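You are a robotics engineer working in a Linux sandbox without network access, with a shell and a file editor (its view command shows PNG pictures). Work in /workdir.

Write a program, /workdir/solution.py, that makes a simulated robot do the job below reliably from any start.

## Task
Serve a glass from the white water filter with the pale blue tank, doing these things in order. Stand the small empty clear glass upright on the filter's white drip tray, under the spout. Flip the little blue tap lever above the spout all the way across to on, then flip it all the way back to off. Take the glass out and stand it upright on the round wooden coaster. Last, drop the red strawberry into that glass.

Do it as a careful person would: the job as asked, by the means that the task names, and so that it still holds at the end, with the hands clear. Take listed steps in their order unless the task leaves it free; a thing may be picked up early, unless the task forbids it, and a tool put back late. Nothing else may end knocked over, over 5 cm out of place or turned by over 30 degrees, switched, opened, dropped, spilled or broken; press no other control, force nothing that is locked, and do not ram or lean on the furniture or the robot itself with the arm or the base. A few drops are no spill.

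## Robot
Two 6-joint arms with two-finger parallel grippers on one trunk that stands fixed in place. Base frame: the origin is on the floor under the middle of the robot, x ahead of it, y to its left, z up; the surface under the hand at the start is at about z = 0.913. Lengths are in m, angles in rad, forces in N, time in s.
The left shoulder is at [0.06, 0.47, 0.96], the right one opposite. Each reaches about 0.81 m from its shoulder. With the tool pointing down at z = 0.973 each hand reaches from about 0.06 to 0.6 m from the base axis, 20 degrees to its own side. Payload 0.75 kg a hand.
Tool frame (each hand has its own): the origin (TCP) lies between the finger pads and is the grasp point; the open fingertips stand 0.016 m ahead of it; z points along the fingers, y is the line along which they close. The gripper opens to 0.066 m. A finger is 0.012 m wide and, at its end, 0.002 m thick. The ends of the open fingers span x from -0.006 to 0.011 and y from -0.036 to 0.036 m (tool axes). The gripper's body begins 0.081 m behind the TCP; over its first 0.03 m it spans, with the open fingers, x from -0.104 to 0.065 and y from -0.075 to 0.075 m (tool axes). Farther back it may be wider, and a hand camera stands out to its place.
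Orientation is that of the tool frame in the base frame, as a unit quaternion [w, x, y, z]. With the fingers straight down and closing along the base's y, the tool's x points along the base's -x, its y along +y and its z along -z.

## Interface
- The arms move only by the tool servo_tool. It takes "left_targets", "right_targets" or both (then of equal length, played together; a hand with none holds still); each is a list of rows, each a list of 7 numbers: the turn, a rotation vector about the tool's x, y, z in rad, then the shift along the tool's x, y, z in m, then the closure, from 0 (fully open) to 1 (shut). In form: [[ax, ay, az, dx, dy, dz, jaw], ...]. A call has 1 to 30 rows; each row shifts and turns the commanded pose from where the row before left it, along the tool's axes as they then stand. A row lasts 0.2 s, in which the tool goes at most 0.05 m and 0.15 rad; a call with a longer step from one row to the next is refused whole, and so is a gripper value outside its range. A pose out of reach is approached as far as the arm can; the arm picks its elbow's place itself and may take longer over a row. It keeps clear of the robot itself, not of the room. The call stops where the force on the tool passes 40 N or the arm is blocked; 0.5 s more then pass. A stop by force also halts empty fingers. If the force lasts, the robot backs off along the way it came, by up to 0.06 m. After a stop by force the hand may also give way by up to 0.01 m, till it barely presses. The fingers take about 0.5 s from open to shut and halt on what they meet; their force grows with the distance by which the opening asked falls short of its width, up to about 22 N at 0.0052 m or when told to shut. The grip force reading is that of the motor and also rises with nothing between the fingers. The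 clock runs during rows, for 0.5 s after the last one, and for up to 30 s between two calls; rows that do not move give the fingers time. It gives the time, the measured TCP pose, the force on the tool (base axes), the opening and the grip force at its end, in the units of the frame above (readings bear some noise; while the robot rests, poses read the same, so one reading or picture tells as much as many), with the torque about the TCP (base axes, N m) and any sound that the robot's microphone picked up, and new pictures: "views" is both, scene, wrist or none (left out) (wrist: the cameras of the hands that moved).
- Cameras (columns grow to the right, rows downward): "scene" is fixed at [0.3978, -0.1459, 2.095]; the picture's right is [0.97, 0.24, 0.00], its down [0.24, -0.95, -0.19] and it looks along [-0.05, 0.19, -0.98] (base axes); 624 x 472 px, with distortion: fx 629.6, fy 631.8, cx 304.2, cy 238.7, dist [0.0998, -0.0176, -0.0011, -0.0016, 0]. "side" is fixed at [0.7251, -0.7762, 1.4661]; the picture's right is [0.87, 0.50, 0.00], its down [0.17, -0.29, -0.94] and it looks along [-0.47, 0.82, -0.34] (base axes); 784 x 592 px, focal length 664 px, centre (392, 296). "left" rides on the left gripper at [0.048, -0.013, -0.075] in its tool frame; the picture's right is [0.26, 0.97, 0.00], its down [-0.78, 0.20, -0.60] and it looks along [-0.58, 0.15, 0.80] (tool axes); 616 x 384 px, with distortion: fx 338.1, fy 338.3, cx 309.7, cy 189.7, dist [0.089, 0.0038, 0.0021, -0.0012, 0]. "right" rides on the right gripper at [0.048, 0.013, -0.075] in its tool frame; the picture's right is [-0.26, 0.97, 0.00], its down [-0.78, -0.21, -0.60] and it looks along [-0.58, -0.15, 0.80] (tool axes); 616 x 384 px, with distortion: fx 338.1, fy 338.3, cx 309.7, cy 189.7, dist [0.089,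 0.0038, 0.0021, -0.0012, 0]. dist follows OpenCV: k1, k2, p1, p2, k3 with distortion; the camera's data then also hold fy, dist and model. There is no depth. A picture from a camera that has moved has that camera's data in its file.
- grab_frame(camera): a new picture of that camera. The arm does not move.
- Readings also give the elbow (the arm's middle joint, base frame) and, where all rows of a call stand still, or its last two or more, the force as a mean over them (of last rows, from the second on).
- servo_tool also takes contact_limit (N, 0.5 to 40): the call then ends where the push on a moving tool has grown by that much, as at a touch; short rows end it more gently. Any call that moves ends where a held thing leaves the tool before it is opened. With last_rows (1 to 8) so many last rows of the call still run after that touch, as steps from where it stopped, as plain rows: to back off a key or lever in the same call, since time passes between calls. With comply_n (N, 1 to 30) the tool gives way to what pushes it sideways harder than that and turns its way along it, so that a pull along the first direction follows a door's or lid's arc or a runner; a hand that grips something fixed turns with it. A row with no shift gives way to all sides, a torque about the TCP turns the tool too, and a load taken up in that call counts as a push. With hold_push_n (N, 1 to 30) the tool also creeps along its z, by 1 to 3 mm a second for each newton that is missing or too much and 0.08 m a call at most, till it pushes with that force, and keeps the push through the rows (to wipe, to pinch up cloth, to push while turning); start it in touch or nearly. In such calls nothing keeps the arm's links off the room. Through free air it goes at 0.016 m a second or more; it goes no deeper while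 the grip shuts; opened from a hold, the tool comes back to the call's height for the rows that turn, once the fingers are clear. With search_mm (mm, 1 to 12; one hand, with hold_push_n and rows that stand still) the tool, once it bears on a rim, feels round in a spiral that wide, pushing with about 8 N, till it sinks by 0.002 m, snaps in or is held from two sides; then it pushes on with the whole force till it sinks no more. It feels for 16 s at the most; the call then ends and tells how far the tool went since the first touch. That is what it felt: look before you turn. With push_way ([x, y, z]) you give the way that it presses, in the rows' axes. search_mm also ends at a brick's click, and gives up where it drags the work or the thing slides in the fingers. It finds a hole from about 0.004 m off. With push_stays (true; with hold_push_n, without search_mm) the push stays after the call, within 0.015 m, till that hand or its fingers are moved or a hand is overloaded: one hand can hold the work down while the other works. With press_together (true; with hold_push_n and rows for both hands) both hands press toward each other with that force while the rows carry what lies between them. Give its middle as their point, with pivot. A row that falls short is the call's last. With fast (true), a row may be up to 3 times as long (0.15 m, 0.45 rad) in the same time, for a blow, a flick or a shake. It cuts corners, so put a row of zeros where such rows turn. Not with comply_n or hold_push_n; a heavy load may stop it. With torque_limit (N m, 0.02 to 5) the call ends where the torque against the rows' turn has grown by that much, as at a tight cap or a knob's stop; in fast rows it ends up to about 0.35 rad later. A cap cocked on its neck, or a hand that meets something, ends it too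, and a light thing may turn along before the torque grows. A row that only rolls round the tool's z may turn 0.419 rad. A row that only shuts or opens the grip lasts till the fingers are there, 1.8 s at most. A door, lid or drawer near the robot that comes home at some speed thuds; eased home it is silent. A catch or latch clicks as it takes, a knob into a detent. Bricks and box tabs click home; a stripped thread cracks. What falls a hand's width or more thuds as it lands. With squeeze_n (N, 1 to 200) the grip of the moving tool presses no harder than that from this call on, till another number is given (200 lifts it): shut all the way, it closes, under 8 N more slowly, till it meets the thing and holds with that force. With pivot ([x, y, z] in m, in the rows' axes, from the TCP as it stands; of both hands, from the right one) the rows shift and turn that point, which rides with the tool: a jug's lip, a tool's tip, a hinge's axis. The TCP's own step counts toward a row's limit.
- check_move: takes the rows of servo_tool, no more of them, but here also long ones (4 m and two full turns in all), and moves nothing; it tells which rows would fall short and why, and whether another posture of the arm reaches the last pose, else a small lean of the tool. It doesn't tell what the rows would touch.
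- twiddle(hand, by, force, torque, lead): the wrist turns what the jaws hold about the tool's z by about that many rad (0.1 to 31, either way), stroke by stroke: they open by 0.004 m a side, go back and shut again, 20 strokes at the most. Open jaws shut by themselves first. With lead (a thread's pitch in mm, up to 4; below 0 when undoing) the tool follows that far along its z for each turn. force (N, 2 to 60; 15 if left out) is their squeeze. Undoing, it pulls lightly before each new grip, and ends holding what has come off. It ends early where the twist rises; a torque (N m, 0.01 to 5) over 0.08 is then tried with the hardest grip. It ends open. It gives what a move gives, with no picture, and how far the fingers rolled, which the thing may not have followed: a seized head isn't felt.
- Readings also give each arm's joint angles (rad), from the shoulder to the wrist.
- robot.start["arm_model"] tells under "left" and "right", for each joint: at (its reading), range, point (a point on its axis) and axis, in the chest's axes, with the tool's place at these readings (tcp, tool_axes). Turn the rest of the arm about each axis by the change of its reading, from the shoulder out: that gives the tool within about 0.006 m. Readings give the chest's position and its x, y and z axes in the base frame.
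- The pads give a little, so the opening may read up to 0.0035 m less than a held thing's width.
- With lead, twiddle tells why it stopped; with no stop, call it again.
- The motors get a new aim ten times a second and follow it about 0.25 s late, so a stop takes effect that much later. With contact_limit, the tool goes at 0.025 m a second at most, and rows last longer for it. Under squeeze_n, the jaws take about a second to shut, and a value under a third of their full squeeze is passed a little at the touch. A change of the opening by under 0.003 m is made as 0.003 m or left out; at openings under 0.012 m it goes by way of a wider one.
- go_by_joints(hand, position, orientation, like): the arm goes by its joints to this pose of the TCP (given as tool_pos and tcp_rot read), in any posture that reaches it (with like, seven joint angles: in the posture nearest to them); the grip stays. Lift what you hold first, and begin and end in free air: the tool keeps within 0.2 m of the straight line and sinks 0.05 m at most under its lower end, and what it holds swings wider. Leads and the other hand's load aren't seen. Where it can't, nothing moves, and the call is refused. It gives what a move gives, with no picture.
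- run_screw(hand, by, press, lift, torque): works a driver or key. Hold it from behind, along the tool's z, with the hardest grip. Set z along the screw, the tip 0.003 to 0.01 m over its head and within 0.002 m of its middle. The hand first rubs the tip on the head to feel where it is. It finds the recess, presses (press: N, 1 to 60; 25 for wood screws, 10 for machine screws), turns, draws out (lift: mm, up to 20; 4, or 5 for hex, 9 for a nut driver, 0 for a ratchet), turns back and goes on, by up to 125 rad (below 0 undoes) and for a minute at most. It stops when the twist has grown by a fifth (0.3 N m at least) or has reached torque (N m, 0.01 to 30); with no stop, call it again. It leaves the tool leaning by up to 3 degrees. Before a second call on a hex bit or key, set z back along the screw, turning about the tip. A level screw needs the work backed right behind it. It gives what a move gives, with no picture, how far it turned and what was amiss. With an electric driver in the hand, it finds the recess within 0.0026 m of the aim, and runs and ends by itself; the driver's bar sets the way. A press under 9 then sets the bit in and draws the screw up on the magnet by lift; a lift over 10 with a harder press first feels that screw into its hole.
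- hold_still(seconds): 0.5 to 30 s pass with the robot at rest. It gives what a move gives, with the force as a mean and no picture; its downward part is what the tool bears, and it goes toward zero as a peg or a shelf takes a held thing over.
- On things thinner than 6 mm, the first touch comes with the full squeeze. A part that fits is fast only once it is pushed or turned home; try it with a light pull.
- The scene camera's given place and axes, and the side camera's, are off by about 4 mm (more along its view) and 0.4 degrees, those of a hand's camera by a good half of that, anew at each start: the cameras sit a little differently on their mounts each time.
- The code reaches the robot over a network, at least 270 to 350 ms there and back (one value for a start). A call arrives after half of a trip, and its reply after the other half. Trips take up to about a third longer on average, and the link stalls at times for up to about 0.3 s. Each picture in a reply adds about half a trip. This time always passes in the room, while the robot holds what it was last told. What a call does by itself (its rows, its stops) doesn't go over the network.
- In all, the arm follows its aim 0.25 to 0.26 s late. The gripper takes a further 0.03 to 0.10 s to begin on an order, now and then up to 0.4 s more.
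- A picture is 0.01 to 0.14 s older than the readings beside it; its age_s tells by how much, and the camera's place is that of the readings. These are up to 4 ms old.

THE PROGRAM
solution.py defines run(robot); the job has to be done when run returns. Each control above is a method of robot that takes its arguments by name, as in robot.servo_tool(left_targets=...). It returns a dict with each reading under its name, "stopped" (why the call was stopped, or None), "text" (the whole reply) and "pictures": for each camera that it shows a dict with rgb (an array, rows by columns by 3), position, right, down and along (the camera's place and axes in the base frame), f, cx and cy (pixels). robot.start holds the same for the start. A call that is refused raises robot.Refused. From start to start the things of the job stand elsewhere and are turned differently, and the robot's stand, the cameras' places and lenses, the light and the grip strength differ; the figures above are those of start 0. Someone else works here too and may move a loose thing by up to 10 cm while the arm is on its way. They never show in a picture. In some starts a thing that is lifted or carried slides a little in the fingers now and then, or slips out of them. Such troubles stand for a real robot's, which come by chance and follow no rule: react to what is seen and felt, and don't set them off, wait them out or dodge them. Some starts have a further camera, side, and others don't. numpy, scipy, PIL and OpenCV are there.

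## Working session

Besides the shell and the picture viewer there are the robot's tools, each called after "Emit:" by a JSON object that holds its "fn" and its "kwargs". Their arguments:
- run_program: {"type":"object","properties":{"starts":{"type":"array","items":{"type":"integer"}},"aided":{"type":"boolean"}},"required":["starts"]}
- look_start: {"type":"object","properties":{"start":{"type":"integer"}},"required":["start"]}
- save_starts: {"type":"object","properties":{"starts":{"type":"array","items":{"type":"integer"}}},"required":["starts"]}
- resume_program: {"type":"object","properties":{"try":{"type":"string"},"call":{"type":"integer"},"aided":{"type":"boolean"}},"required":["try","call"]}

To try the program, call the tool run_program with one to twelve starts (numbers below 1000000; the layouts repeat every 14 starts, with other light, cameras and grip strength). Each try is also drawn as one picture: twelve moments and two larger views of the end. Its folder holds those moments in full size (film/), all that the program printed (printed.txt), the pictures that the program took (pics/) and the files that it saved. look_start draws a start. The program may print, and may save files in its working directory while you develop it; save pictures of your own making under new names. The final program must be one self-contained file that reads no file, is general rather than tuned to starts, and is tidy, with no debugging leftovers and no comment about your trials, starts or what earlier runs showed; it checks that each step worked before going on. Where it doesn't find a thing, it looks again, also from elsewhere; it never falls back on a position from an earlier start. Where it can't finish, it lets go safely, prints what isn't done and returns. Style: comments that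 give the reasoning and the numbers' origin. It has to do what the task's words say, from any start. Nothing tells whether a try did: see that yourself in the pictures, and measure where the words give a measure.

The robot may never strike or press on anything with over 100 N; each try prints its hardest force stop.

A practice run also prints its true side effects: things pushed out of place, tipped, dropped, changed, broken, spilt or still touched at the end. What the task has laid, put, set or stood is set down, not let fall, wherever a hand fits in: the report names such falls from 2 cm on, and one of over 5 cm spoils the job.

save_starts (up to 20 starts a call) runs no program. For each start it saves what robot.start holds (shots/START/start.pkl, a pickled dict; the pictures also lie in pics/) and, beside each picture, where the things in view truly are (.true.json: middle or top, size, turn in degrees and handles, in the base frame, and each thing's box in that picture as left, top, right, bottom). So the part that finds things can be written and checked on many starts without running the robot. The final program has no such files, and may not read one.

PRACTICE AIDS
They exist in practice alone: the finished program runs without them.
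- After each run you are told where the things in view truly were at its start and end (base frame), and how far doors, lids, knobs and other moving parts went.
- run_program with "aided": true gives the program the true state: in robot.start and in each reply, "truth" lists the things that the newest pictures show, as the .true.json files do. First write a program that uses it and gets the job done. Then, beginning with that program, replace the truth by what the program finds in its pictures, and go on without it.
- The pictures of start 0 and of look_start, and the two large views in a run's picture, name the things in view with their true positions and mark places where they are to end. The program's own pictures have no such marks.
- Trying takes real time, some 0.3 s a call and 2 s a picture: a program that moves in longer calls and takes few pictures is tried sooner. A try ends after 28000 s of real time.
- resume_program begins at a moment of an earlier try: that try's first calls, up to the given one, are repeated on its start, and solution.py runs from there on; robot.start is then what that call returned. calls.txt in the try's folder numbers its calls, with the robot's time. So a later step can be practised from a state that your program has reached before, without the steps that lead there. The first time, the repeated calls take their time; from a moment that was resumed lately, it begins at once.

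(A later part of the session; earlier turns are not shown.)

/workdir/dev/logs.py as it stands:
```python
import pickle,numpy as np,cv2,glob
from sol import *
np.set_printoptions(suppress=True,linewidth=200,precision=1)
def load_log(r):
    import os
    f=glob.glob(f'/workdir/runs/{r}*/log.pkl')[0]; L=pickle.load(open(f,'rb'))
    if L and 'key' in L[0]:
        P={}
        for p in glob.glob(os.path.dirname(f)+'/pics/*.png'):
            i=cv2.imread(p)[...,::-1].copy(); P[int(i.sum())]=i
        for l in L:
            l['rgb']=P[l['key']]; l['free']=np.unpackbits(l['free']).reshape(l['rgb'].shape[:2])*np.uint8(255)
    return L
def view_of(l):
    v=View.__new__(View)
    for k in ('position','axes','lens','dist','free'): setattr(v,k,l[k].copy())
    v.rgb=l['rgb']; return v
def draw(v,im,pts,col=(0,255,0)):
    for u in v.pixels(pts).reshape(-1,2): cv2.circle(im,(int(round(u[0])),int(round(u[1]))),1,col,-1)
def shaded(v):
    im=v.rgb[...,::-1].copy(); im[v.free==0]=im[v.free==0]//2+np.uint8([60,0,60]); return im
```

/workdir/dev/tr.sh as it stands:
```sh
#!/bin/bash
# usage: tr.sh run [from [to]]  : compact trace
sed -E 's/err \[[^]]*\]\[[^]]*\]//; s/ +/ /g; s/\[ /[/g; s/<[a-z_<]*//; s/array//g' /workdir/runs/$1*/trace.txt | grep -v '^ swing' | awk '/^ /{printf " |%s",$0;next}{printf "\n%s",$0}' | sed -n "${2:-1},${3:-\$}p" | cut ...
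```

Emit:
{"fn": "run_program", "kwargs": {"starts": [31,33,34,35,36,37,38,39,40,41,59,67], "aided": true}}

```text
start 31: the program ran to its end; ended at 193 s after 96 calls; force stops 0; side effects: none; picture: runs/027_start31/film.png
truly, at the start (base frame, m): juice glass middle [0.415, -0.088, 0.956], turned -178.0 degrees; water filter stand top [0.5, 0.1, 0.929], turned -90.0 degrees; water filter tap middle [0.524, 0.1, 1.094], turned to -0.0 degrees (shut 0.0, open 38.0); coaster middle [0.557, -0.163, 0.916], turned -122.0 degrees; strawberry middle [0.314, -0.121, 0.93], turned -164.0 degrees; lemon half middle [0.4, -0.65, 0.931], turned -90.0 degrees; batter jug middle [0.59, 0.394, 0.973], turned -120.0 degrees; orange half middle [0.4, -0.75, 0.931], turned -90.0 degrees; water pitcher middle [0.614, -0.337, 0.998], turned -110.0 degrees; grounds cup middle [0.62, -0.5, 0.938], turned -90.0 degrees; teaspoon middle [0.608, -0.62, 0.918], turned -82.0 degrees
truly, at the end (base frame, m): juice glass middle [0.557, -0.162, 0.962], turned 162.0 degrees; water filter stand top [0.499, 0.099, 0.929], turned -90.0 degrees; water filter tap middle [0.523, 0.099, 1.094], turned to -0.0 degrees (shut 0.0, open 38.0); coaster middle [0.557, -0.163, 0.916], turned -122.0 degrees; strawberry middle [0.563, -0.164, 0.945], turned -160.0 degrees; lemon half middle [0.4, -0.65, 0.931], turned -90.0 degrees; batter jug middle [0.59, 0.394, 0.973], turned -120.0 degrees; orange half middle [0.4, -0.75, 0.931], turned -90.0 degrees; water pitcher middle [0.614, -0.337, 0.998], turned -110.0 degrees; grounds cup middle [0.62, -0.5, 0.938], turned -90.0 degrees; teaspoon middle [0.608, -0.62, 0.918], turned -82.0 degrees
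truly, parts that move: water filter tap turns from 0 (shut) to 38 (open) degrees: -0 at the start, -0 to 38 on the way, -0 at the end; waffle iron switch turns from 0 (shut) to 38 (open) degrees: 0 at the start, 0 to 0 on the way, 0 at the end; waffle iron lid turns from 0 (shut) to 100 (open) degrees: -0 at the start, -0 to -0 on the way, -0 at the end; citrus press lever turns from -75 (shut) to 0 (open) degrees: -75 at the start, -75 to -75 on the way, -75 at the end; soda maker button slides from 0 (shut) to 4 (open) mm: -0 at the start, -0 to -0 on the way, -0 at the end; soda maker head slides from 0 (shut) to 83 (open) mm: 0 at the start, 0 to 0 on the way, 0 at the end
Done.

start 33: the program ran to its end; ended at 271 s after 136 calls; force stops 0; side effects: none; picture: runs/027_start33/film.png
truly, at the start (base frame, m): juice glass middle [0.495, -0.065, 0.956], turned -174.0 degrees; water filter stand top [0.5, 0.2, 0.929], turned -90.0 degrees; water filter tap middle [0.524, 0.2, 1.094], turned to -0.0 degrees (shut 0.0, open 38.0); coaster middle [0.388, -0.194, 0.916], turned -56.0 degrees; strawberry middle [0.363, 0.002, 0.93], turned -127.0 degrees; lemon half middle [0.4, -0.55, 0.931], turned -90.0 degrees; orange half middle [0.4, -0.65, 0.931], turned -90.0 degrees; batter jug middle [0.59, 0.494, 0.973], turned -120.0 degrees; orange half middle [0.4, -0.75, 0.931], turned -90.0 degrees; grounds cup middle [0.62, -0.4, 0.938], turned -90.0 degrees; teaspoon middle [0.608, -0.52, 0.918], turned -82.0 degrees; filter tank middle [0.633, 0.2, 1.158], turned -90.0 degrees; water pitcher middle [0.614, -0.237, 0.998], turned -110.0 degrees; mug middle [0.579, -0.743, 0.961], turned -130.0 degrees; coffee bean jar middle [0.67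, -0.61, 0.973], turned -90.0 degrees; water filter middle [0.57, 0.2, 0.998], turned -90.0 degrees
truly, at the end (base frame, m): juice glass middle [0.388, -0.195, 0.962], turned 164.0 degrees; water filter stand top [0.5, 0.2, 0.929], turned -90.0 degrees; water filter tap middle [0.524, 0.2, 1.094], turned to 0.1 degrees (shut 0.0, open 38.0); coaster middle [0.388, -0.194, 0.916], turned -56.0 degrees; strawberry middle [0.391, -0.191, 0.941], turned -90.0 degrees; lemon half middle [0.4, -0.55, 0.931], turned -90.0 degrees; orange half middle [0.4, -0.65, 0.931], turned -90.0 degrees; batter jug middle [0.59, 0.494, 0.973], turned -120.0 degrees; orange half middle [0.4, -0.75, 0.931], turned -90.0 degrees; grounds cup middle [0.62, -0.4, 0.938], turned -90.0 degrees; teaspoon middle [0.608, -0.52, 0.918], turned -82.0 degrees; filter tank middle [0.633, 0.2, 1.158], turned -90.0 degrees; water pitcher middle [0.614, -0.237, 0.998], turned -110.0 degrees; mug middle [0.579, -0.743, 0.961], turned -130.0 degrees; coffee bean jar middle [0.67, -0.61, 0.973], turned -90.0 degrees; water filter middle [0.57, 0.2, 0.998], turned -90.0 degrees
truly, parts that move: water filter tap turns from 0 (shut) to 38 (open) degrees: -0 at the start, -0 to 37.9 on the way, 0.1 at the end; waffle iron switch turns from 0 (shut) to 38 (open) degrees: 0 at the start, 0 to 0 on the way, 0 at the end; waffle iron lid turns from 0 (shut) to 100 (open) degrees: -0 at the start, -0 to -0 on the way, -0 at the end; citrus press lever turns from -75 (shut) to 0 (open) degrees: -75 at the start, -75 to -75 on the way, -75 at the end; soda maker head slides from 0 (shut) to 83 (open) mm: 0 at the start, 0 to 0 on the way, 0 at the end
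Trying to drop the strawberry into the glass: the strawberry is not where it was.
Done.

start 34: the program ran to its end; ended at 301 s after 157 calls; force stops 0; side effects: none; picture: runs/027_start34/film.png
truly, at the start (base frame, m): juice glass middle [0.465, -0.135, 0.956], turned 67.0 degrees; water filter stand top [0.5, 0.1, 0.929], turned -90.0 degrees; water filter tap middle [0.524, 0.1, 1.094], turned to -0.0 degrees (shut 0.0, open 38.0); coaster middle [0.349, -0.299, 0.916], turned -11.0 degrees; strawberry middle [0.389, -0.009, 0.93], turned 115.0 degrees; lemon half middle [0.4, -0.65, 0.931], turned -90.0 degrees; batter jug middle [0.59, 0.394, 0.973], turned -120.0 degrees; orange half middle [0.4, -0.75, 0.931], turned -90.0 degrees; water pitcher middle [0.614, -0.337, 0.998], turned -110.0 degrees; grounds cup middle [0.62, -0.5, 0.938], turned -90.0 degrees; teaspoon middle [0.608, -0.62, 0.918], turned -82.0 degrees
truly, at the end (base frame, m): juice glass middle [0.349, -0.299, 0.962], turned 93.0 degrees; water filter stand top [0.5, 0.1, 0.929], turned -90.0 degrees; water filter tap middle [0.524, 0.1, 1.094], turned to 0.1 degrees (shut 0.0, open 38.0); coaster middle [0.349, -0.299, 0.916], turned -11.0 degrees; strawberry middle [0.354, -0.304, 0.945], turned 99.0 degrees; lemon half middle [0.4, -0.65, 0.931], turned -90.0 degrees; batter jug middle [0.59, 0.394, 0.973], turned -120.0 degrees; orange half middle [0.4, -0.75, 0.931], turned -90.0 degrees; water pitcher middle [0.614, -0.337, 0.998], turned -110.0 degrees; grounds cup middle [0.62, -0.5, 0.938], turned -90.0 degrees; teaspoon middle [0.608, -0.62, 0.918], turned -82.0 degrees
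truly, parts that move: water filter tap turns from 0 (shut) to 38 (open) degrees: -0 at the start, -0 to 37.9 on the way, 0.1 at the end; waffle iron switch turns from 0 (shut) to 38 (open) degrees: 0 at the start, 0 to 0 on the way, 0 at the end; waffle iron lid turns from 0 (shut) to 100 (open) degrees: -0 at the start, -0 to -0 on the way, -0 at the end; citrus press lever turns from -75 (shut) to 0 (open) degrees: -75 at the start, -75 to -75 on the way, -75 at the end
Trying to stand the glass on the tray: the glass has slid in the fingers.
Done.

start 35: the program ran to its end; ended at 298 s after 157 calls; force stops 0; side effects: none; picture: runs/027_start35/film.png
truly, at the start (base frame, m): juice glass middle [0.583, 0.149, 0.956], turned 49.0 degrees; water filter stand top [0.5, 0.3, 0.929], turned -90.0 degrees; water filter tap middle [0.524, 0.3, 1.094], turned to -0.0 degrees (shut 0.0, open 38.0); coaster middle [0.385, -0.112, 0.916], turned 146.0 degrees; strawberry middle [0.357, 0.132, 0.93], turned 130.0 degrees; lemon half middle [0.4, -0.45, 0.931], turned -90.0 degrees; orange half middle [0.4, -0.55, 0.931], turned -90.0 degrees; orange half middle [0.4, -0.65, 0.931], turned -90.0 degrees; filter tank middle [0.633, 0.3, 1.158], turned -90.0 degrees; batter jug middle [0.59, 0.594, 0.973], turned -120.0 degrees; mug middle [0.579, -0.643, 0.961], turned -130.0 degrees; water filter middle [0.57, 0.3, 0.998], turned -90.0 degrees; teaspoon middle [0.608, -0.42, 0.918], turned -82.0 degrees; coffee bean jar middle [0.67, -0.51, 0.973], turned -90.0 degrees; grounds cup middle [0.62, -0.3, 0.938], turned -90.0 degrees; waffle iron switch middle [0.684, 0.489, 0.935], turned to 0.0 degrees (shut 0.0, open 38.0)
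truly, at the end (base frame, m): juice glass middle [0.385, -0.113, 0.962], turned -3.0 degrees; water filter stand top [0.5, 0.3, 0.929], turned -90.0 degrees; water filter tap middle [0.524, 0.3, 1.094], turned to 0.1 degrees (shut 0.0, open 38.0); coaster middle [0.385, -0.112, 0.916], turned 146.0 degrees; strawberry middle [0.384, -0.11, 0.945], turned 130.0 degrees; lemon half middle [0.4, -0.45, 0.931], turned -90.0 degrees; orange half middle [0.4, -0.55, 0.931], turned -90.0 degrees; orange half middle [0.4, -0.65, 0.931], turned -90.0 degrees; filter tank middle [0.633, 0.3, 1.158], turned -90.0 degrees; batter jug middle [0.59, 0.594, 0.973], turned -120.0 degrees; mug middle [0.579, -0.643, 0.961], turned -130.0 degrees; water filter middle [0.57, 0.3, 0.998], turned -90.0 degrees; teaspoon middle [0.608, -0.42, 0.918], turned -82.0 degrees; coffee bean jar middle [0.67, -0.51, 0.973], turned -90.0 degrees; grounds cup middle [0.62, -0.3, 0.938], turned -90.0 degrees; waffle iron switch middle [0.684, 0.489, 0.935], turned to 0.0 degrees (shut 0.0, open 38.0)
truly, parts that move: water filter tap turns from 0 (shut) to 38 (open) degrees: -0 at the start, -0 to 37.8 on the way, 0.1 at the end; waffle iron switch turns from 0 (shut) to 38 (open) degrees: 0 at the start, 0 to 0 on the way, 0 at the end; citrus press lever turns from -75 (shut) to 0 (open) degrees: -75 at the start, -75 to -75 on the way, -75 at the end; waffle iron lid turns from 0 (shut) to 100 (open) degrees: -0 at the start, -0 to -0 on the way, -0 at the end
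Trying to drop the strawberry into the glass: stopped in row 1 (left hand): the held thing left the tool; the commanded pose is now the measured one.
Done.

start 36: the program ran to its end; ended at 201 s after 100 calls; force stops 0; side effects: none; picture: runs/027_start36/film.png
truly, at the start (base frame, m): juice glass middle [0.449, -0.009, 0.956], turned 134.0 degrees; water filter stand top [0.5, 0.15, 0.929], turned -90.0 degrees; water filter tap middle [0.524, 0.15, 1.094], turned to -0.0 degrees (shut 0.0, open 38.0); coaster middle [0.327, -0.17, 0.916], turned 110.0 degrees; strawberry middle [0.323, -0.05, 0.93], turned 75.0 degrees; lemon half middle [0.4, -0.6, 0.931], turned -90.0 degrees; orange half middle [0.4, -0.7, 0.931], turned -90.0 degrees; batter jug middle [0.59, 0.444, 0.973], turned -120.0 degrees; grounds cup middle [0.62, -0.45, 0.938], turned -90.0 degrees; teaspoon middle [0.608, -0.57, 0.918], turned -82.0 degrees; water pitcher middle [0.614, -0.287, 0.998], turned -110.0 degrees; orange half middle [0.4, -0.8, 0.931], turned -90.0 degrees
truly, at the end (base frame, m): juice glass middle [0.325, -0.169, 0.962], turned 104.0 degrees; water filter stand top [0.499, 0.15, 0.929], turned -90.0 degrees; water filter tap middle [0.523, 0.15, 1.094], turned to -0.0 degrees (shut 0.0, open 38.0); coaster middle [0.327, -0.17, 0.916], turned 110.0 degrees; strawberry middle [0.325, -0.169, 0.945], turned 75.0 degrees; lemon half middle [0.4, -0.6, 0.931], turned -90.0 degrees; orange half middle [0.4, -0.7, 0.931], turned -90.0 degrees; batter jug middle [0.59, 0.444, 0.973], turned -120.0 degrees; grounds cup middle [0.62, -0.45, 0.938], turned -90.0 degrees; teaspoon middle [0.608, -0.57, 0.918], turned -82.0 degrees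; water pitcher middle [0.614, -0.287, 0.998], turned -110.0 degrees; orange half middle [0.4, -0.8, 0.931], turned -90.0 degrees
truly, parts that move: water filter tap turns from 0 (shut) to 38 (open) degrees: -0 at the start, -0 to 37.9 on the way, -0 at the end; waffle iron switch turns from 0 (shut) to 38 (open) degrees: 0 at the start, 0 to 0 on the way, 0 at the end; waffle iron lid turns from 0 (shut) to 100 (open) degrees: -0 at the start, -0 to -0 on the way, -0 at the end
Done.

start 37: the program ran to its end; ended at 256 s after 124 calls; force stops 0; side effects: none; picture: runs/027_start37/film.png
truly, at the start (base frame, m): juice glass middle [0.577, -0.1, 0.956], turned -78.0 degrees; water filter stand top [0.5, 0.15, 0.929], turned -90.0 degrees; water filter tap middle [0.524, 0.15, 1.094], turned to -0.0 degrees (shut 0.0, open 38.0); coaster middle [0.352, -0.098, 0.916], turned -176.0 degrees; strawberry middle [0.321, 0.045, 0.93], turned -172.0 degrees; lemon half middle [0.4, -0.6, 0.931], turned -90.0 degrees; orange half middle [0.4, -0.7, 0.931], turned -90.0 degrees; batter jug middle [0.59, 0.444, 0.973], turned -120.0 degrees; grounds cup middle [0.62, -0.45, 0.938], turned -90.0 degrees; teaspoon middle [0.608, -0.57, 0.918], turned -82.0 degrees; water pitcher middle [0.614, -0.287, 0.998], turned -110.0 degrees; orange half middle [0.4, -0.8, 0.931], turned -90.0 degrees
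truly, at the end (base frame, m): juice glass middle [0.351, -0.097, 0.962], turned -79.0 degrees; water filter stand top [0.499, 0.15, 0.929], turned -90.0 degrees; water filter tap middle [0.523, 0.15, 1.094], turned to -0.0 degrees (shut 0.0, open 38.0); coaster middle [0.352, -0.098, 0.916], turned -176.0 degrees; strawberry middle [0.349, -0.102, 0.945], turned -175.0 degrees; lemon half middle [0.4, -0.6, 0.931], turned -90.0 degrees; orange half middle [0.4, -0.7, 0.931], turned -90.0 degrees; batter jug middle [0.59, 0.444, 0.973], turned -120.0 degrees; grounds cup middle [0.62, -0.45, 0.938], turned -90.0 degrees; teaspoon middle [0.608, -0.57, 0.918], turned -82.0 degrees; water pitcher middle [0.614, -0.287, 0.998], turned -110.0 degrees; orange half middle [0.4, -0.8, 0.931], turned -90.0 degrees
truly, parts that move: water filter tap turns from 0 (shut) to 38 (open) degrees: -0 at the start, -0 to 37.8 on the way, -0 at the end; soda maker head slides from 0 (shut) to 83 (open) mm: 0 at the start, 0 to 0 on the way, 0 at the end; waffle iron switch turns from 0 (shut) to 38 (open) degrees: 0 at the start, 0 to 0 on the way, 0 at the end; waffle iron lid turns from 0 (shut) to 100 (open) degrees: -0 at the start, -0 to -0 on the way, -0 at the end
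Done.

start 38: the program ran to its end; ended at 196 s after 99 calls; force stops 0; side effects: none; picture: runs/027_start38/film.png
truly, at the start (base frame, m): juice glass middle [0.458, -0.045, 0.956], turned -61.0 degrees; water filter stand top [0.5, 0.1, 0.929], turned -90.0 degrees; water filter tap middle [0.524, 0.1, 1.094], turned to -0.0 degrees (shut 0.0, open 38.0); coaster middle [0.311, -0.151, 0.916], turned -133.0 degrees; strawberry middle [0.332, -0.041, 0.93], turned 137.0 degrees; lemon half middle [0.4, -0.65, 0.931], turned -90.0 degrees; batter jug middle [0.59, 0.394, 0.973], turned -120.0 degrees; orange half middle [0.4, -0.75, 0.931], turned -90.0 degrees; water pitcher middle [0.614, -0.337, 0.998], turned -110.0 degrees; grounds cup middle [0.62, -0.5, 0.938], turned -90.0 degrees; teaspoon middle [0.608, -0.62, 0.918], turned -82.0 degrees
truly, at the end (base frame, m): juice glass middle [0.312, -0.151, 0.962], turned -70.0 degrees; water filter stand top [0.497, 0.092, 0.929], turned -88.0 degrees; water filter tap middle [0.521, 0.093, 1.094], turned to -0.0 degrees (shut 0.0, open 38.0); coaster middle [0.311, -0.151, 0.916], turned -133.0 degrees; strawberry middle [0.309, -0.158, 0.945], turned 136.0 degrees; lemon half middle [0.4, -0.65, 0.931], turned -90.0 degrees; batter jug middle [0.59, 0.394, 0.973], turned -120.0 degrees; orange half middle [0.4, -0.75, 0.931], turned -90.0 degrees; water pitcher middle [0.614, -0.337, 0.998], turned -110.0 degrees; grounds cup middle [0.62, -0.5, 0.938], turned -90.0 degrees; teaspoon middle [0.608, -0.62, 0.918], turned -82.0 degrees
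truly, parts that move: water filter tap turns from 0 (shut) to 38 (open) degrees: -0 at the start, -0 to 37.8 on the way, -0 at the end; waffle iron switch turns from 0 (shut) to 38 (open) degrees: 0 at the start, 0 to 0 on the way, 0 at the end; waffle iron lid turns from 0 (shut) to 100 (open) degrees: -0 at the start, -0 to -0 on the way, -0 at the end; citrus press lever turns from -75 (shut) to 0 (open) degrees: -74.9 at the start, -74.9 to -74.9 on the way, -74.9 at the end
Done.

start 39: the program ran to its end; ended at 920 s after 564 calls; force stops 0; side effects: none; picture: runs/027_start39/film.png
truly, at the start (base frame, m): juice glass middle [0.454, -0.113, 0.956], turned -3.0 degrees; water filter stand top [0.55, 0.1, 0.929], turned -90.0 degrees; water filter tap middle [0.574, 0.1, 1.094], turned to -0.0 degrees (shut 0.0, open 38.0); coaster middle [0.47, -0.23, 0.916], turned 164.0 degrees; strawberry middle [0.353, -0.134, 0.93], turned -42.0 degrees; lemon half middle [0.45, -0.65, 0.931], turned -90.0 degrees; orange half middle [0.45, -0.75, 0.931], turned -90.0 degrees; batter jug middle [0.64, 0.394, 0.973], turned -120.0 degrees; water pitcher middle [0.664, -0.337, 0.998], turned -110.0 degrees; grounds cup middle [0.67, -0.5, 0.938], turned -90.0 degrees
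truly, at the end (base frame, m): juice glass middle [0.471, -0.231, 0.962], turned 26.0 degrees; water filter stand top [0.55, 0.1, 0.929], turned -90.0 degrees; water filter tap middle [0.574, 0.1, 1.094], turned to 0.1 degrees (shut 0.0, open 38.0); coaster middle [0.47, -0.23, 0.916], turned 164.0 degrees; strawberry middle [0.345, -0.821, 0.87], turned -149.0 degrees; lemon half middle [0.45, -0.65, 0.931], turned -90.0 degrees; orange half middle [0.45, -0.75, 0.931], turned -90.0 degrees; batter jug middle [0.64, 0.394, 0.973], turned -120.0 degrees; water pitcher middle [0.664, -0.337, 0.998], turned -110.0 degrees; grounds cup middle [0.67, -0.5, 0.938], turned -90.0 degrees
truly, parts that move: water filter tap turns from 0 (shut) to 38 (open) degrees: -0 at the start, -0 to 37.8 on the way, 0.1 at the end; waffle iron switch turns from 0 (shut) to 38 (open) degrees: 0 at the start, 0 to 0 on the way, 0 at the end; waffle iron lid turns from 0 (shut) to 100 (open) degrees: -0 at the start, -0 to -0 on the way, -0 at the end; citrus press lever turns from -75 (shut) to 0 (open) degrees: -75 at the start, -75 to -75 on the way, -75 at the end
Trying to drop the strawberry into the glass: the strawberry is not where it was.
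Trying to drop the strawberry into the glass: no camera shows the strawberry.
Trying to drop the strawberry into the glass: no camera shows the strawberry.
Trying to drop the strawberry into the glass: no camera shows the strawberry.
Trying to drop the strawberry into the glass: no camera shows the strawberry.
Trying to drop the strawberry into the glass: no camera shows the strawberry.
Trying to drop the strawberry into the glass: no camera shows the strawberry.
Trying to drop the strawberry into the glass: no camera shows the strawberry.
Not done: drop the strawberry into the glass.

start 40: the program ran to its end; ended at 315 s after 156 calls; force stops 0; side effects: none; picture: runs/027_start40/film.png
truly, at the start (base frame, m): juice glass middle [0.595, -0.131, 0.956], turned -27.0 degrees; water filter stand top [0.55, 0.15, 0.929], turned -90.0 degrees; water filter tap middle [0.574, 0.15, 1.094], turned to -0.0 degrees (shut 0.0, open 38.0); coaster middle [0.374, -0.244, 0.916], turned -145.0 degrees; strawberry middle [0.414, -0.122, 0.93], turned -68.0 degrees; lemon half middle [0.45, -0.6, 0.931], turned -90.0 degrees; orange half middle [0.45, -0.7, 0.931], turned -90.0 degrees; batter jug middle [0.64, 0.444, 0.973], turned -120.0 degrees; grounds cup middle [0.67, -0.45, 0.938], turned -90.0 degrees; orange half middle [0.45, -0.8, 0.931], turned -90.0 degrees; teaspoon middle [0.658, -0.57, 0.918], turned -82.0 degrees; water pitcher middle [0.664, -0.287, 0.998], turned -110.0 degrees
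truly, at the end (base frame, m): juice glass middle [0.372, -0.244, 0.962], turned -26.0 degrees; water filter stand top [0.55, 0.15, 0.929], turned -90.0 degrees; water filter tap middle [0.574, 0.15, 1.094], turned to 0.1 degrees (shut 0.0, open 38.0); coaster middle [0.374, -0.244, 0.916], turned -146.0 degrees; strawberry middle [0.369, -0.243, 0.945], turned -69.0 degrees; lemon half middle [0.45, -0.6, 0.931], turned -90.0 degrees; orange half middle [0.45, -0.7, 0.931], turned -90.0 degrees; batter jug middle [0.64, 0.444, 0.973], turned -120.0 degrees; grounds cup middle [0.67, -0.45, 0.938], turned -90.0 degrees; orange half middle [0.45, -0.8, 0.931], turned -90.0 degrees; teaspoon middle [0.658, -0.57, 0.918], turned -82.0 degrees; water pitcher middle [0.664, -0.287, 0.998], turned -110.0 degrees
truly, parts that move: water filter tap turns from 0 (shut) to 38 (open) degrees: -0 at the start, -0 to 37.9 on the way, 0.1 at the end; soda maker head slides from 0 (shut) to 83 (open) mm: 0 at the start, 0 to 0 on the way, 0 at the end; soda maker button slides from 0 (shut) to 4 (open) mm: -0 at the start, -0 to -0 on the way, -0 at the end; waffle iron switch turns from 0 (shut) to 38 (open) degrees: 0 at the start, 0 to 0 on the way, 0 at the end; waffle iron lid turns from 0 (shut) to 100 (open) degrees: -0 at the start, -0 to -0 on the way, -0 at the end; citrus press lever turns from -75 (shut) to 0 (open) degrees: -75 at the start, -75 to -75 on the way, -75 at the end
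Trying to stand the glass on the coaster: the glass has slid in the fingers.
Done.

start 41: the program ran to its end; ended at 195 s after 96 calls; force stops 0; side effects: none; picture: runs/027_start41/film.png
truly, at the start (base frame, m): juice glass middle [0.337, -0.141, 0.956], turned -144.0 degrees; water filter stand top [0.5, 0.05, 0.929], turned -90.0 degrees; water filter tap middle [0.524, 0.05, 1.094], turned to -0.0 degrees (shut 0.0, open 38.0); coaster middle [0.311, -0.294, 0.916], turned -164.0 degrees; strawberry middle [0.326, -0.065, 0.93], turned -169.0 degrees; lemon half middle [0.4, -0.7, 0.931], turned -90.0 degrees; batter jug middle [0.59, 0.344, 0.973], turned -120.0 degrees; water pitcher middle [0.614, -0.387, 0.998], turned -110.0 degrees; grounds cup middle [0.62, -0.55, 0.938], turned -90.0 degrees; orange half middle [0.4, -0.8, 0.931], turned -90.0 degrees; teaspoon middle [0.608, -0.67, 0.918], turned -82.0 degrees
truly, at the end (base frame, m): juice glass middle [0.31, -0.289, 0.962], turned -159.0 degrees; water filter stand top [0.5, 0.05, 0.929], turned -90.0 degrees; water filter tap middle [0.524, 0.05, 1.094], turned to 0.1 degrees (shut 0.0, open 38.0); coaster middle [0.311, -0.294, 0.916], turned -164.0 degrees; strawberry middle [0.303, -0.292, 0.945], turned -167.0 degrees; lemon half middle [0.4, -0.7, 0.931], turned -90.0 degrees; batter jug middle [0.59, 0.344, 0.973], turned -120.0 degrees; water pitcher middle [0.614, -0.387, 0.998], turned -110.0 degrees; grounds cup middle [0.62, -0.55, 0.938], turned -90.0 degrees; orange half middle [0.4, -0.8, 0.931], turned -90.0 degrees; teaspoon middle [0.608, -0.67, 0.918], turned -82.0 degrees
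truly, parts that move: water filter tap turns from 0 (shut) to 38 (open) degrees: -0 at the start, -0 to 37.9 on the way, 0.1 at the end; waffle iron switch turns from 0 (shut) to 38 (open) degrees: 0 at the start, 0 to 0 on the way, 0 at the end; waffle iron lid turns from 0 (shut) to 100 (open) degrees: -0 at the start, -0 to -0 on the way, -0 at the end; tea drawer slides from 0 (shut) to 400 (open) mm: 0 at the start, 0 to 0 on the way, 0 at the end; citrus press lever turns from -75 (shut) to 0 (open) degrees: -75 at the start, -75 to -75 on the way, -75 at the end; soda maker head slides from 0 (shut) to 83 (open) mm: 0 at the start, 0 to 0 on the way, 0 at the end; soda maker button slides from 0 (shut) to 4 (open) mm: -0 at the start, -0 to -0 on the way, -0 at the end
Done.

start 59: the program ran to its end; ended at 191 s after 98 calls; force stops 0; side effects: none; picture: runs/027_start59/film.png
truly, at the start (base frame, m): juice glass middle [0.415, -0.088, 0.956], turned -178.0 degrees; water filter stand top [0.5, 0.1, 0.929], turned -90.0 degrees; water filter tap middle [0.524, 0.1, 1.094], turned to -0.0 degrees (shut 0.0, open 38.0); coaster middle [0.557, -0.163, 0.916], turned -122.0 degrees; strawberry middle [0.314, -0.121, 0.93], turned -164.0 degrees; lemon half middle [0.4, -0.65, 0.931], turned -90.0 degrees; batter jug middle [0.59, 0.394, 0.973], turned -120.0 degrees; orange half middle [0.4, -0.75, 0.931], turned -90.0 degrees; water pitcher middle [0.614, -0.337, 0.998], turned -110.0 degrees; grounds cup middle [0.62, -0.5, 0.938], turned -90.0 degrees; teaspoon middle [0.608, -0.62, 0.918], turned -82.0 degrees
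truly, at the end (base frame, m): juice glass middle [0.558, -0.165, 0.962], turned 170.0 degrees; water filter stand top [0.499, 0.1, 0.929], turned -90.0 degrees; water filter tap middle [0.523, 0.1, 1.094], turned to -0.0 degrees (shut 0.0, open 38.0); coaster middle [0.557, -0.163, 0.916], turned -122.0 degrees; strawberry middle [0.559, -0.158, 0.945], turned -148.0 degrees; lemon half middle [0.4, -0.65, 0.931], turned -90.0 degrees; batter jug middle [0.59, 0.394, 0.973], turned -120.0 degrees; orange half middle [0.4, -0.75, 0.931], turned -90.0 degrees; water pitcher middle [0.614, -0.337, 0.998], turned -110.0 degrees; grounds cup middle [0.62, -0.5, 0.938], turned -90.0 degrees; teaspoon middle [0.608, -0.62, 0.918], turned -82.0 degrees
truly, parts that move: water filter tap turns from 0 (shut) to 38 (open) degrees: -0 at the start, -0 to 38 on the way, -0 at the end; waffle iron switch turns from 0 (shut) to 38 (open) degrees: 0 at the start, 0 to 0 on the way, 0 at the end; waffle iron lid turns from 0 (shut) to 100 (open) degrees: -0 at the start, -0 to -0 on the way, -0 at the end; soda maker button slides from 0 (shut) to 4 (open) mm: -0 at the start, -0 to -0 on the way, -0 at the end; soda maker head slides from 0 (shut) to 83 (open) mm: 0 at the start, 0 to 0 on the way, 0 at the end
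Done.

start 67: the program ran to its end; ended at 250 s after 122 calls; force stops 0; side effects: none; picture: runs/027_start67/film.png
truly, at the start (base frame, m): juice glass middle [0.454, -0.113, 0.956], turned -3.0 degrees; water filter stand top [0.55, 0.1, 0.929], turned -90.0 degrees; water filter tap middle [0.574, 0.1, 1.094], turned to -0.0 degrees (shut 0.0, open 38.0); coaster middle [0.47, -0.23, 0.916], turned 164.0 degrees; strawberry middle [0.353, -0.134, 0.93], turned -42.0 degrees; lemon half middle [0.45, -0.65, 0.931], turned -90.0 degrees; orange half middle [0.45, -0.75, 0.931], turned -90.0 degrees; batter jug middle [0.64, 0.394, 0.973], turned -120.0 degrees; water pitcher middle [0.664, -0.337, 0.998], turned -110.0 degrees; grounds cup middle [0.67, -0.5, 0.938], turned -90.0 degrees
truly, at the end (base frame, m): juice glass middle [0.47, -0.233, 0.962], turned 26.0 degrees; water filter stand top [0.549, 0.098, 0.929], turned -89.0 degrees; water filter tap middle [0.573, 0.098, 1.094], turned to 0.0 degrees (shut 0.0, open 38.0); coaster middle [0.47, -0.23, 0.916], turned 164.0 degrees; strawberry middle [0.47, -0.236, 0.945], turned -43.0 degrees; lemon half middle [0.45, -0.65, 0.931], turned -90.0 degrees; orange half middle [0.45, -0.75, 0.931], turned -90.0 degrees; batter jug middle [0.64, 0.394, 0.973], turned -120.0 degrees; water pitcher middle [0.664, -0.337, 0.998], turned -110.0 degrees; grounds cup middle [0.67, -0.5, 0.938], turned -90.0 degrees
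truly, parts that move: water filter tap turns from 0 (shut) to 38 (open) degrees: -0 at the start, -0 to 37.9 on the way, 0 at the end; waffle iron switch turns from 0 (shut) to 38 (open) degrees: 0 at the start, 0 to 0 on the way, 0 at the end; waffle iron lid turns from 0 (shut) to 100 (open) degrees: -0 at the start, -0 to -0 on the way, -0 at the end
Done.
```

```bash
cd /workdir; for s in 39 33 35; do echo == $s; W=200 dev/tr.sh 027_start$s | awk '/PICK strawberry/{f=1} f' | head -22 | cut -c1-165; done
```

```text
== 39
PICK strawberry right 50 -10 [356. -134. 913.]
#63 come_near r t204 p [298 -127 1048] F17 w66.0/0  | strawberry [-0.6 0.2] [(0.85, 1), (0.25, 159)]
#64 close_in r t208 p [318 -128 1015] miss [2.3 -1.5 3.8] 0.3 F7 w51.9/0  | strawberry [-0.3 -0.3] [(0.84, 1), (0.25, 159)]
#65 close_in r t210 p [331 -130 984] miss [0.5 -0. 3.6] 0.3 F8 w51.9/0  | strawberry None [(0.59, 66), (0.25, 159)]
TROUBLE the strawberry is not where it was
SURVEY [554.6 95.3 0. ] -0.5 [('glass', ([469.6, -230.9, 919. ])), ('coaster', ([470.1, -228.9, 913. ]))]
#66 locate l t228 p [353 19 1105] F6 w65.8/0  | strawberry None [(0.27, 65), (0.26, 160)]
#67 locate l t228 p [353 19 1105] F6 w65.8/0  | strawberry None [(0.26, 158), (0.26, 65)]
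#68 locate l t232 p [509 242 1096] F17 w65.8/0  | strawberry None [(0.25, 424), (0.0, 268)]
#69 locate l t234 p [367 157 1091] F15 w65.8/0  | strawberry None [(0.27, 115), (0.25, 298)]
#70 locate l t237 p [363 -17 1096] F17 w65.8/0  | strawberry None [(0.35, 135), (0.26, 73)]
#71 locate l t240 p [364 278 1137] F16 w65.8/0  | strawberry None [(0.35, 158), (0.25, 483)]
#72 locate r t251 p [228 -355 1123] miss [-57.1 -233.3 39.5] 17.5 F11 w66.0/0  | strawberry None [(0.25, 178), (0.25, 144)]
#73 locate l t263 p [285 427 1147] F6 w65.8/0  | strawberry None [(0.29, 98), (0.25, 676)]
#74 locate l t269 p [508 169 1103] F5 w65.8/0  | strawberry None [(0.51, 228), (0.0, 154)]
#75 locate r t280 p [383 -145 1103] F17 w66.0/0  | strawberry None [(0.48, 72), (0.25, 100)]
#76 locate l t290 p [497 329 1102] F6 w65.8/0  | strawberry None [(0.25, 506), (0.0, 275)]
#77 locate r t301 p [426 -252 1098] F18 w66.0/0  | strawberry None [(0.25, 150), (0.0, 329)]
#78 locate l t312 p [416 290 1119] F6 w65.8/0  | strawberry None [(0.25, 746), (0.0, 158)]
TROUBLE no camera shows the strawberry
SURVEY [554.5 95.2 0. ] -0.5 [('glass', ([469.6, -230.9, 919. ])), ('coaster', ([470.1, -228.9, 913. ]))]
#79 locate l t327 p [355 25 1105] F6 w65.8/0  | strawberry None [(0.27, 155), (0.24, 78)]
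== 33
PICK strawberry right 50 10 [360. 2. 913.]
#65 come_near r t207 p [302 -8 1039] F14 w65.5/0  | strawberry [0.2 0.2] [(0.82, 0), (0.25, 242)]
#66 close_in r t211 p [319 -5 1013] miss [-1.6 -0.5 1.4] 0.4 F8 w51.4/0  | strawberry [0.2 -0.6] [(0.83, 1), (0.25, 250)]
#67 close_in r t213 p [335 -2 982] miss [-0.3 0.8 1.8] 0.7 F9 w51.4/0  | strawberry None [(0.25, 263), (0.23, 61)]
TROUBLE the strawberry is not where it was
SURVEY [500.9 198.4 0. ] -0.2 [('glass', ([385.6, -195.8, 919. ])), ('coaster', ([384.5, -194.4, 913. ])), ('strawberry', ([420., -26., 913.]))]
PICK strawberry right 50 0 [420. -26. 913.]
#68 come_near r t228 p [361 -33 1045] miss [71.6 -22.8 -36.7] 11.5 F23 w65.5/0  | strawberry [-0.3 0.4] [(0.8, 1), (0.25, 229)]
#69 close_in r t232 p [378 -26 1012] miss [-1.9 -0.4 0.1] 0.4 F9 w51.4/0  | strawberry [0.2 0.1] [(0.79, 0), (0.25, 229)]
#70 close_in r t234 p [395 -25 980] miss [-0.3 0.7 0.4] 0.3 F8 w51.4/0  | strawberry [-0.5 0.2] [(0.79, 1), (0.25, 238)]
#71 close_in r t236 p [407 -24 955] miss [0.7 0.9 0.3] 0.3 F9 w51.4/0  | strawberry [0.4 -0.3] [(0.78, 1), (0.25, 254)]
#72 close_in r t238 p [415 -25 935] miss [-0.7 0.7 0.3] 0.5 F7 w51.4/0  | strawberry [0.4 -0.3] [(0.79, 1), (0.25, 278)]
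#73 pick r t242 p [416 -25 932] F7 w26.7/4 
CARRY [385.6 -195.8 1001. ] 0
#74 go_with_load r t244 p [417 -27 965] miss [0.8 -1.5 -2.3] 0.6 F11 w26.5/3 
#75 go_with_load r t246 p [410 -59 996] miss [1. -0. -1.2] 0.2 F24 w26.5/3 
#76 go_with_load r t248 p [401 -95 1028] miss [-0.5 -1.6 0.7] 0.5 F21 w26.5/3 
#77 go_with_load r t250 p [394 -133 1047] miss [0.3 -0.8 1. ] 0.2 F20 w26.5/3 
#78 go_with_load r t253 p [387 -164 1053] miss [-0. 0.1 0.9] 0.3 F19 w26.5/3 
#79 go_with_load r t255 p [381 -196 1058] miss [0.2 -0.5 0.6] 0.2 F18 w26.5/3 
#80 go_with_load r t257 p [340 -195 1048] miss [-0.2 0.6 0.4] 0.4 F17 w26.5/3  | glass [-0.5 -0.4] [(0.52, 1), (0.33, 8)]
#81 go_with_load r t260 p [379 -197 1021] miss [-1.2 -0.5 -1.4] 0.5 F8 w26.5/3 
== 35
PICK strawberry left 50 -100 [358. 134. 913.]
#48 come_near l t157 p [367 191 1044] F8 w66.0/0  | strawberry [0.4 1.8] [(0.88, 2), (0.25, 305)]
#49 close_in l t160 p [366 175 1011] miss [0.3 0.4 -0.2] 0.4 F11 w52.1/0  | strawberry [-0.3 -0.3] [(0.87, 0), (0.25, 313)]
#50 close_in l t163 p [362 161 982] miss [-0.3 0.6 2.4] 0.9 F9 w52.1/0  | strawberry [0.2 0.2] [(0.88, 0), (0.25, 326)]
#51 close_in l t165 p [362 149 957] miss [1.5 0. 2.3] 0.5 F8 w52.1/0  | strawberry [-0.3 -0.3] [(0.88, 0), (0.25, 343)]
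#52 close_in l t167 p [360 138 935] miss [1.4 -0.9 0.6] 0.5 F5 w52.1/0  | strawberry [-0.3 -0.3] [(0.88, 0), (0.25, 364)]
#53 pick l t170 p [359 138 932] F4 w28.1/2 
CARRY [365. 35. 913.] -100
#54 go_with_load l t171 p [361 137 969] miss [2.6 -0.7 1.5] 1.1 F11 w28.1/3 
#55 go_with_load l t174 p [362 101 967] miss [0.2 2.8 -1.7] 0.4 F16 w28.1/3 
#56 go_with_load l t176 p [364 70 968] miss [0.6 1.9 -1.1] 0.9 F17 w28.1/2 
#57 go_with_load l t178 p [365 39 969] miss [-0.3 1.1 -0.8] 1.0 F19 w28.1/2 
#58 go_with_load l t180 p [365 37 939] miss [-1. -1.6 -0.9] 0.5 F8 w28.1/3 
#59 go_with_load l t182 p [365 38 931] miss [-0.8 -0.7 0.1] 0.4 F8 w28.1/2 
TROUBLE stopped in row 1 (left hand): the held thing left the tool; the commanded pose is now the measured one
CARRY [357.7 135.1 913. ] -100
#60 go_with_load l t186 p [368 37 980] miss [3.2 -0.3 13.3] 1.7 F10 w25.4/3 
#61 go_with_load l t188 p [364 74 976] miss [1.5 -4.4 7.7] 1.7 F19 w25.4/4 
#62 go_with_load l t190 p [361 105 973] miss [0.3 -3. 4.2] 1.2 F18 w25.4/3 
#63 go_with_load l t193 p [358 137 972] miss [-0.2 -1.8 1.8] 0.8 F17 w25.4/4 
#64 go_with_load l t196 p [360 137 950] miss [1.7 -1.3 9.4] 1.6 F8 w25.4/4 
#65 go_with_load l t198 p [359 139 934] miss [0.4 0. 3.1] 0.4 F6 w25.4/4 
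```

View /workdir/runs/027_start39/film.png

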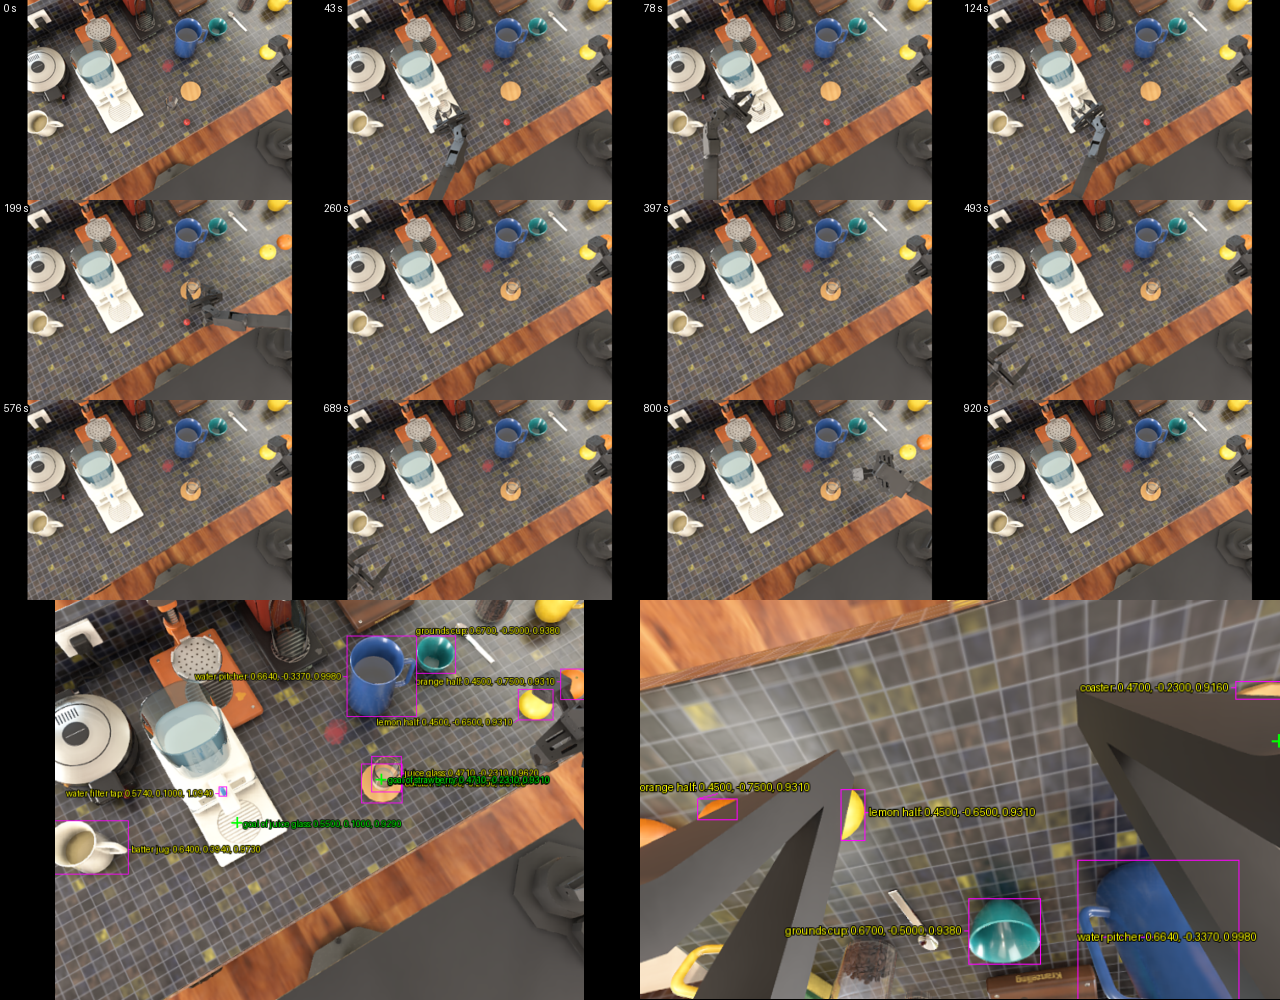

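```bash
cd /workdir/dev; python3 - <<'EOF'
from logs import *
for r,ks in (('027_start39',range(62,80)),('027_start33',range(65,70)),('026_start20',range(75,79))):
    L=load_log(r)
    for k in ks:
        t=[t for t in L[k]['truth'] or [] if t['name']=='strawberry']
        if t: print(r,k,t[0]['centre'],t[0].get('tilt'),t[0].get('yaw'))
EOF
grep -n "" ../runs/027_start39/calls.txt | sed -n '108,125p' | cut -c1-150; ls ../runs/027_start39/pics | sed -n '68,82p' | tr '\n' ' '
```

```text
027_start39 62 [0.353, -0.134, 0.93] 0 -42.0
027_start39 63 [0.353, -0.134, 0.93] 0 -42.0
027_start39 64 [0.353, -0.134, 0.93] 0 -42.0
027_start39 65 [0.421, -0.138, 0.93] 177 -145.0
027_start39 66 [0.418, -0.146, 0.87] 171 -147.0
027_start39 67 [0.418, -0.146, 0.87] 171 -147.0
027_start39 68 [0.418, -0.146, 0.87] 171 -147.0
027_start39 69 [0.418, -0.146, 0.87] 171 -147.0
027_start39 70 [0.418, -0.146, 0.87] 171 -147.0
027_start39 71 [0.418, -0.146, 0.87] 171 -147.0
027_start39 72 [0.418, -0.146, 0.87] 171 -147.0
027_start39 73 [0.418, -0.146, 0.87] 172 -147.0
027_start39 74 [0.418, -0.146, 0.87] 172 -147.0
027_start39 75 [0.418, -0.146, 0.87] 172 -147.0
027_start39 76 [0.418, -0.146, 0.871] 172 -147.0
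027_start39 77 [0.418, -0.146, 0.87] 172 -147.0
027_start39 78 [0.418, -0.146, 0.87] 172 -147.0
027_start39 79 [0.418, -0.146, 0.87] 173 -147.0
027_start33 65 [0.363, 0.002, 0.93] 0 -127.0
027_start33 66 [0.363, 0.002, 0.93] 0 -127.0
027_start33 67 [0.423, -0.025, 0.928] 69 -119.0
027_start33 68 [0.423, -0.025, 0.928] 69 -119.0
027_start33 69 [0.423, -0.025, 0.928] 69 -119.0
026_start20 75 [0.389, -0.009, 0.93] 0 115.0
026_start20 76 [0.382, 0.013, 0.929] 50 120.0
026_start20 77 [0.363, 0.075, 0.927] 108 -101.0
026_start20 78 [0.363, 0.075, 0.927] 108 -101.0
108:108 218.0 s go_by_joints
109:109 219.8 s go_by_joints
110:110 220.2 s grab_frame
111:111 222.7 s go_by_joints
112:112 224.5 s go_by_joints
113:113 226.3 s go_by_joints
114:114 227.6 s go_by_joints
115:115 228.0 s grab_frame
116:116 229.1 s grab_frame
117:117 231.6 s go_by_joints
118:118 232.0 s grab_frame
119:119 234.2 s go_by_joints
120:120 234.6 s grab_frame
121:121 236.8 s go_by_joints
122:122 237.2 s grab_frame
123:123 239.9 s go_by_joints
124:124 240.3 s grab_frame
125:125 242.4 s go_by_joints
060_scene.png 069_left.json 069_left.png 070_left.json 070_left.png 071_left.json 071_left.png 073_left.json 073_left.png 074_left.json 074_left.png 075_left.json 075_left.png 077_left.json 077_left.png 
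```

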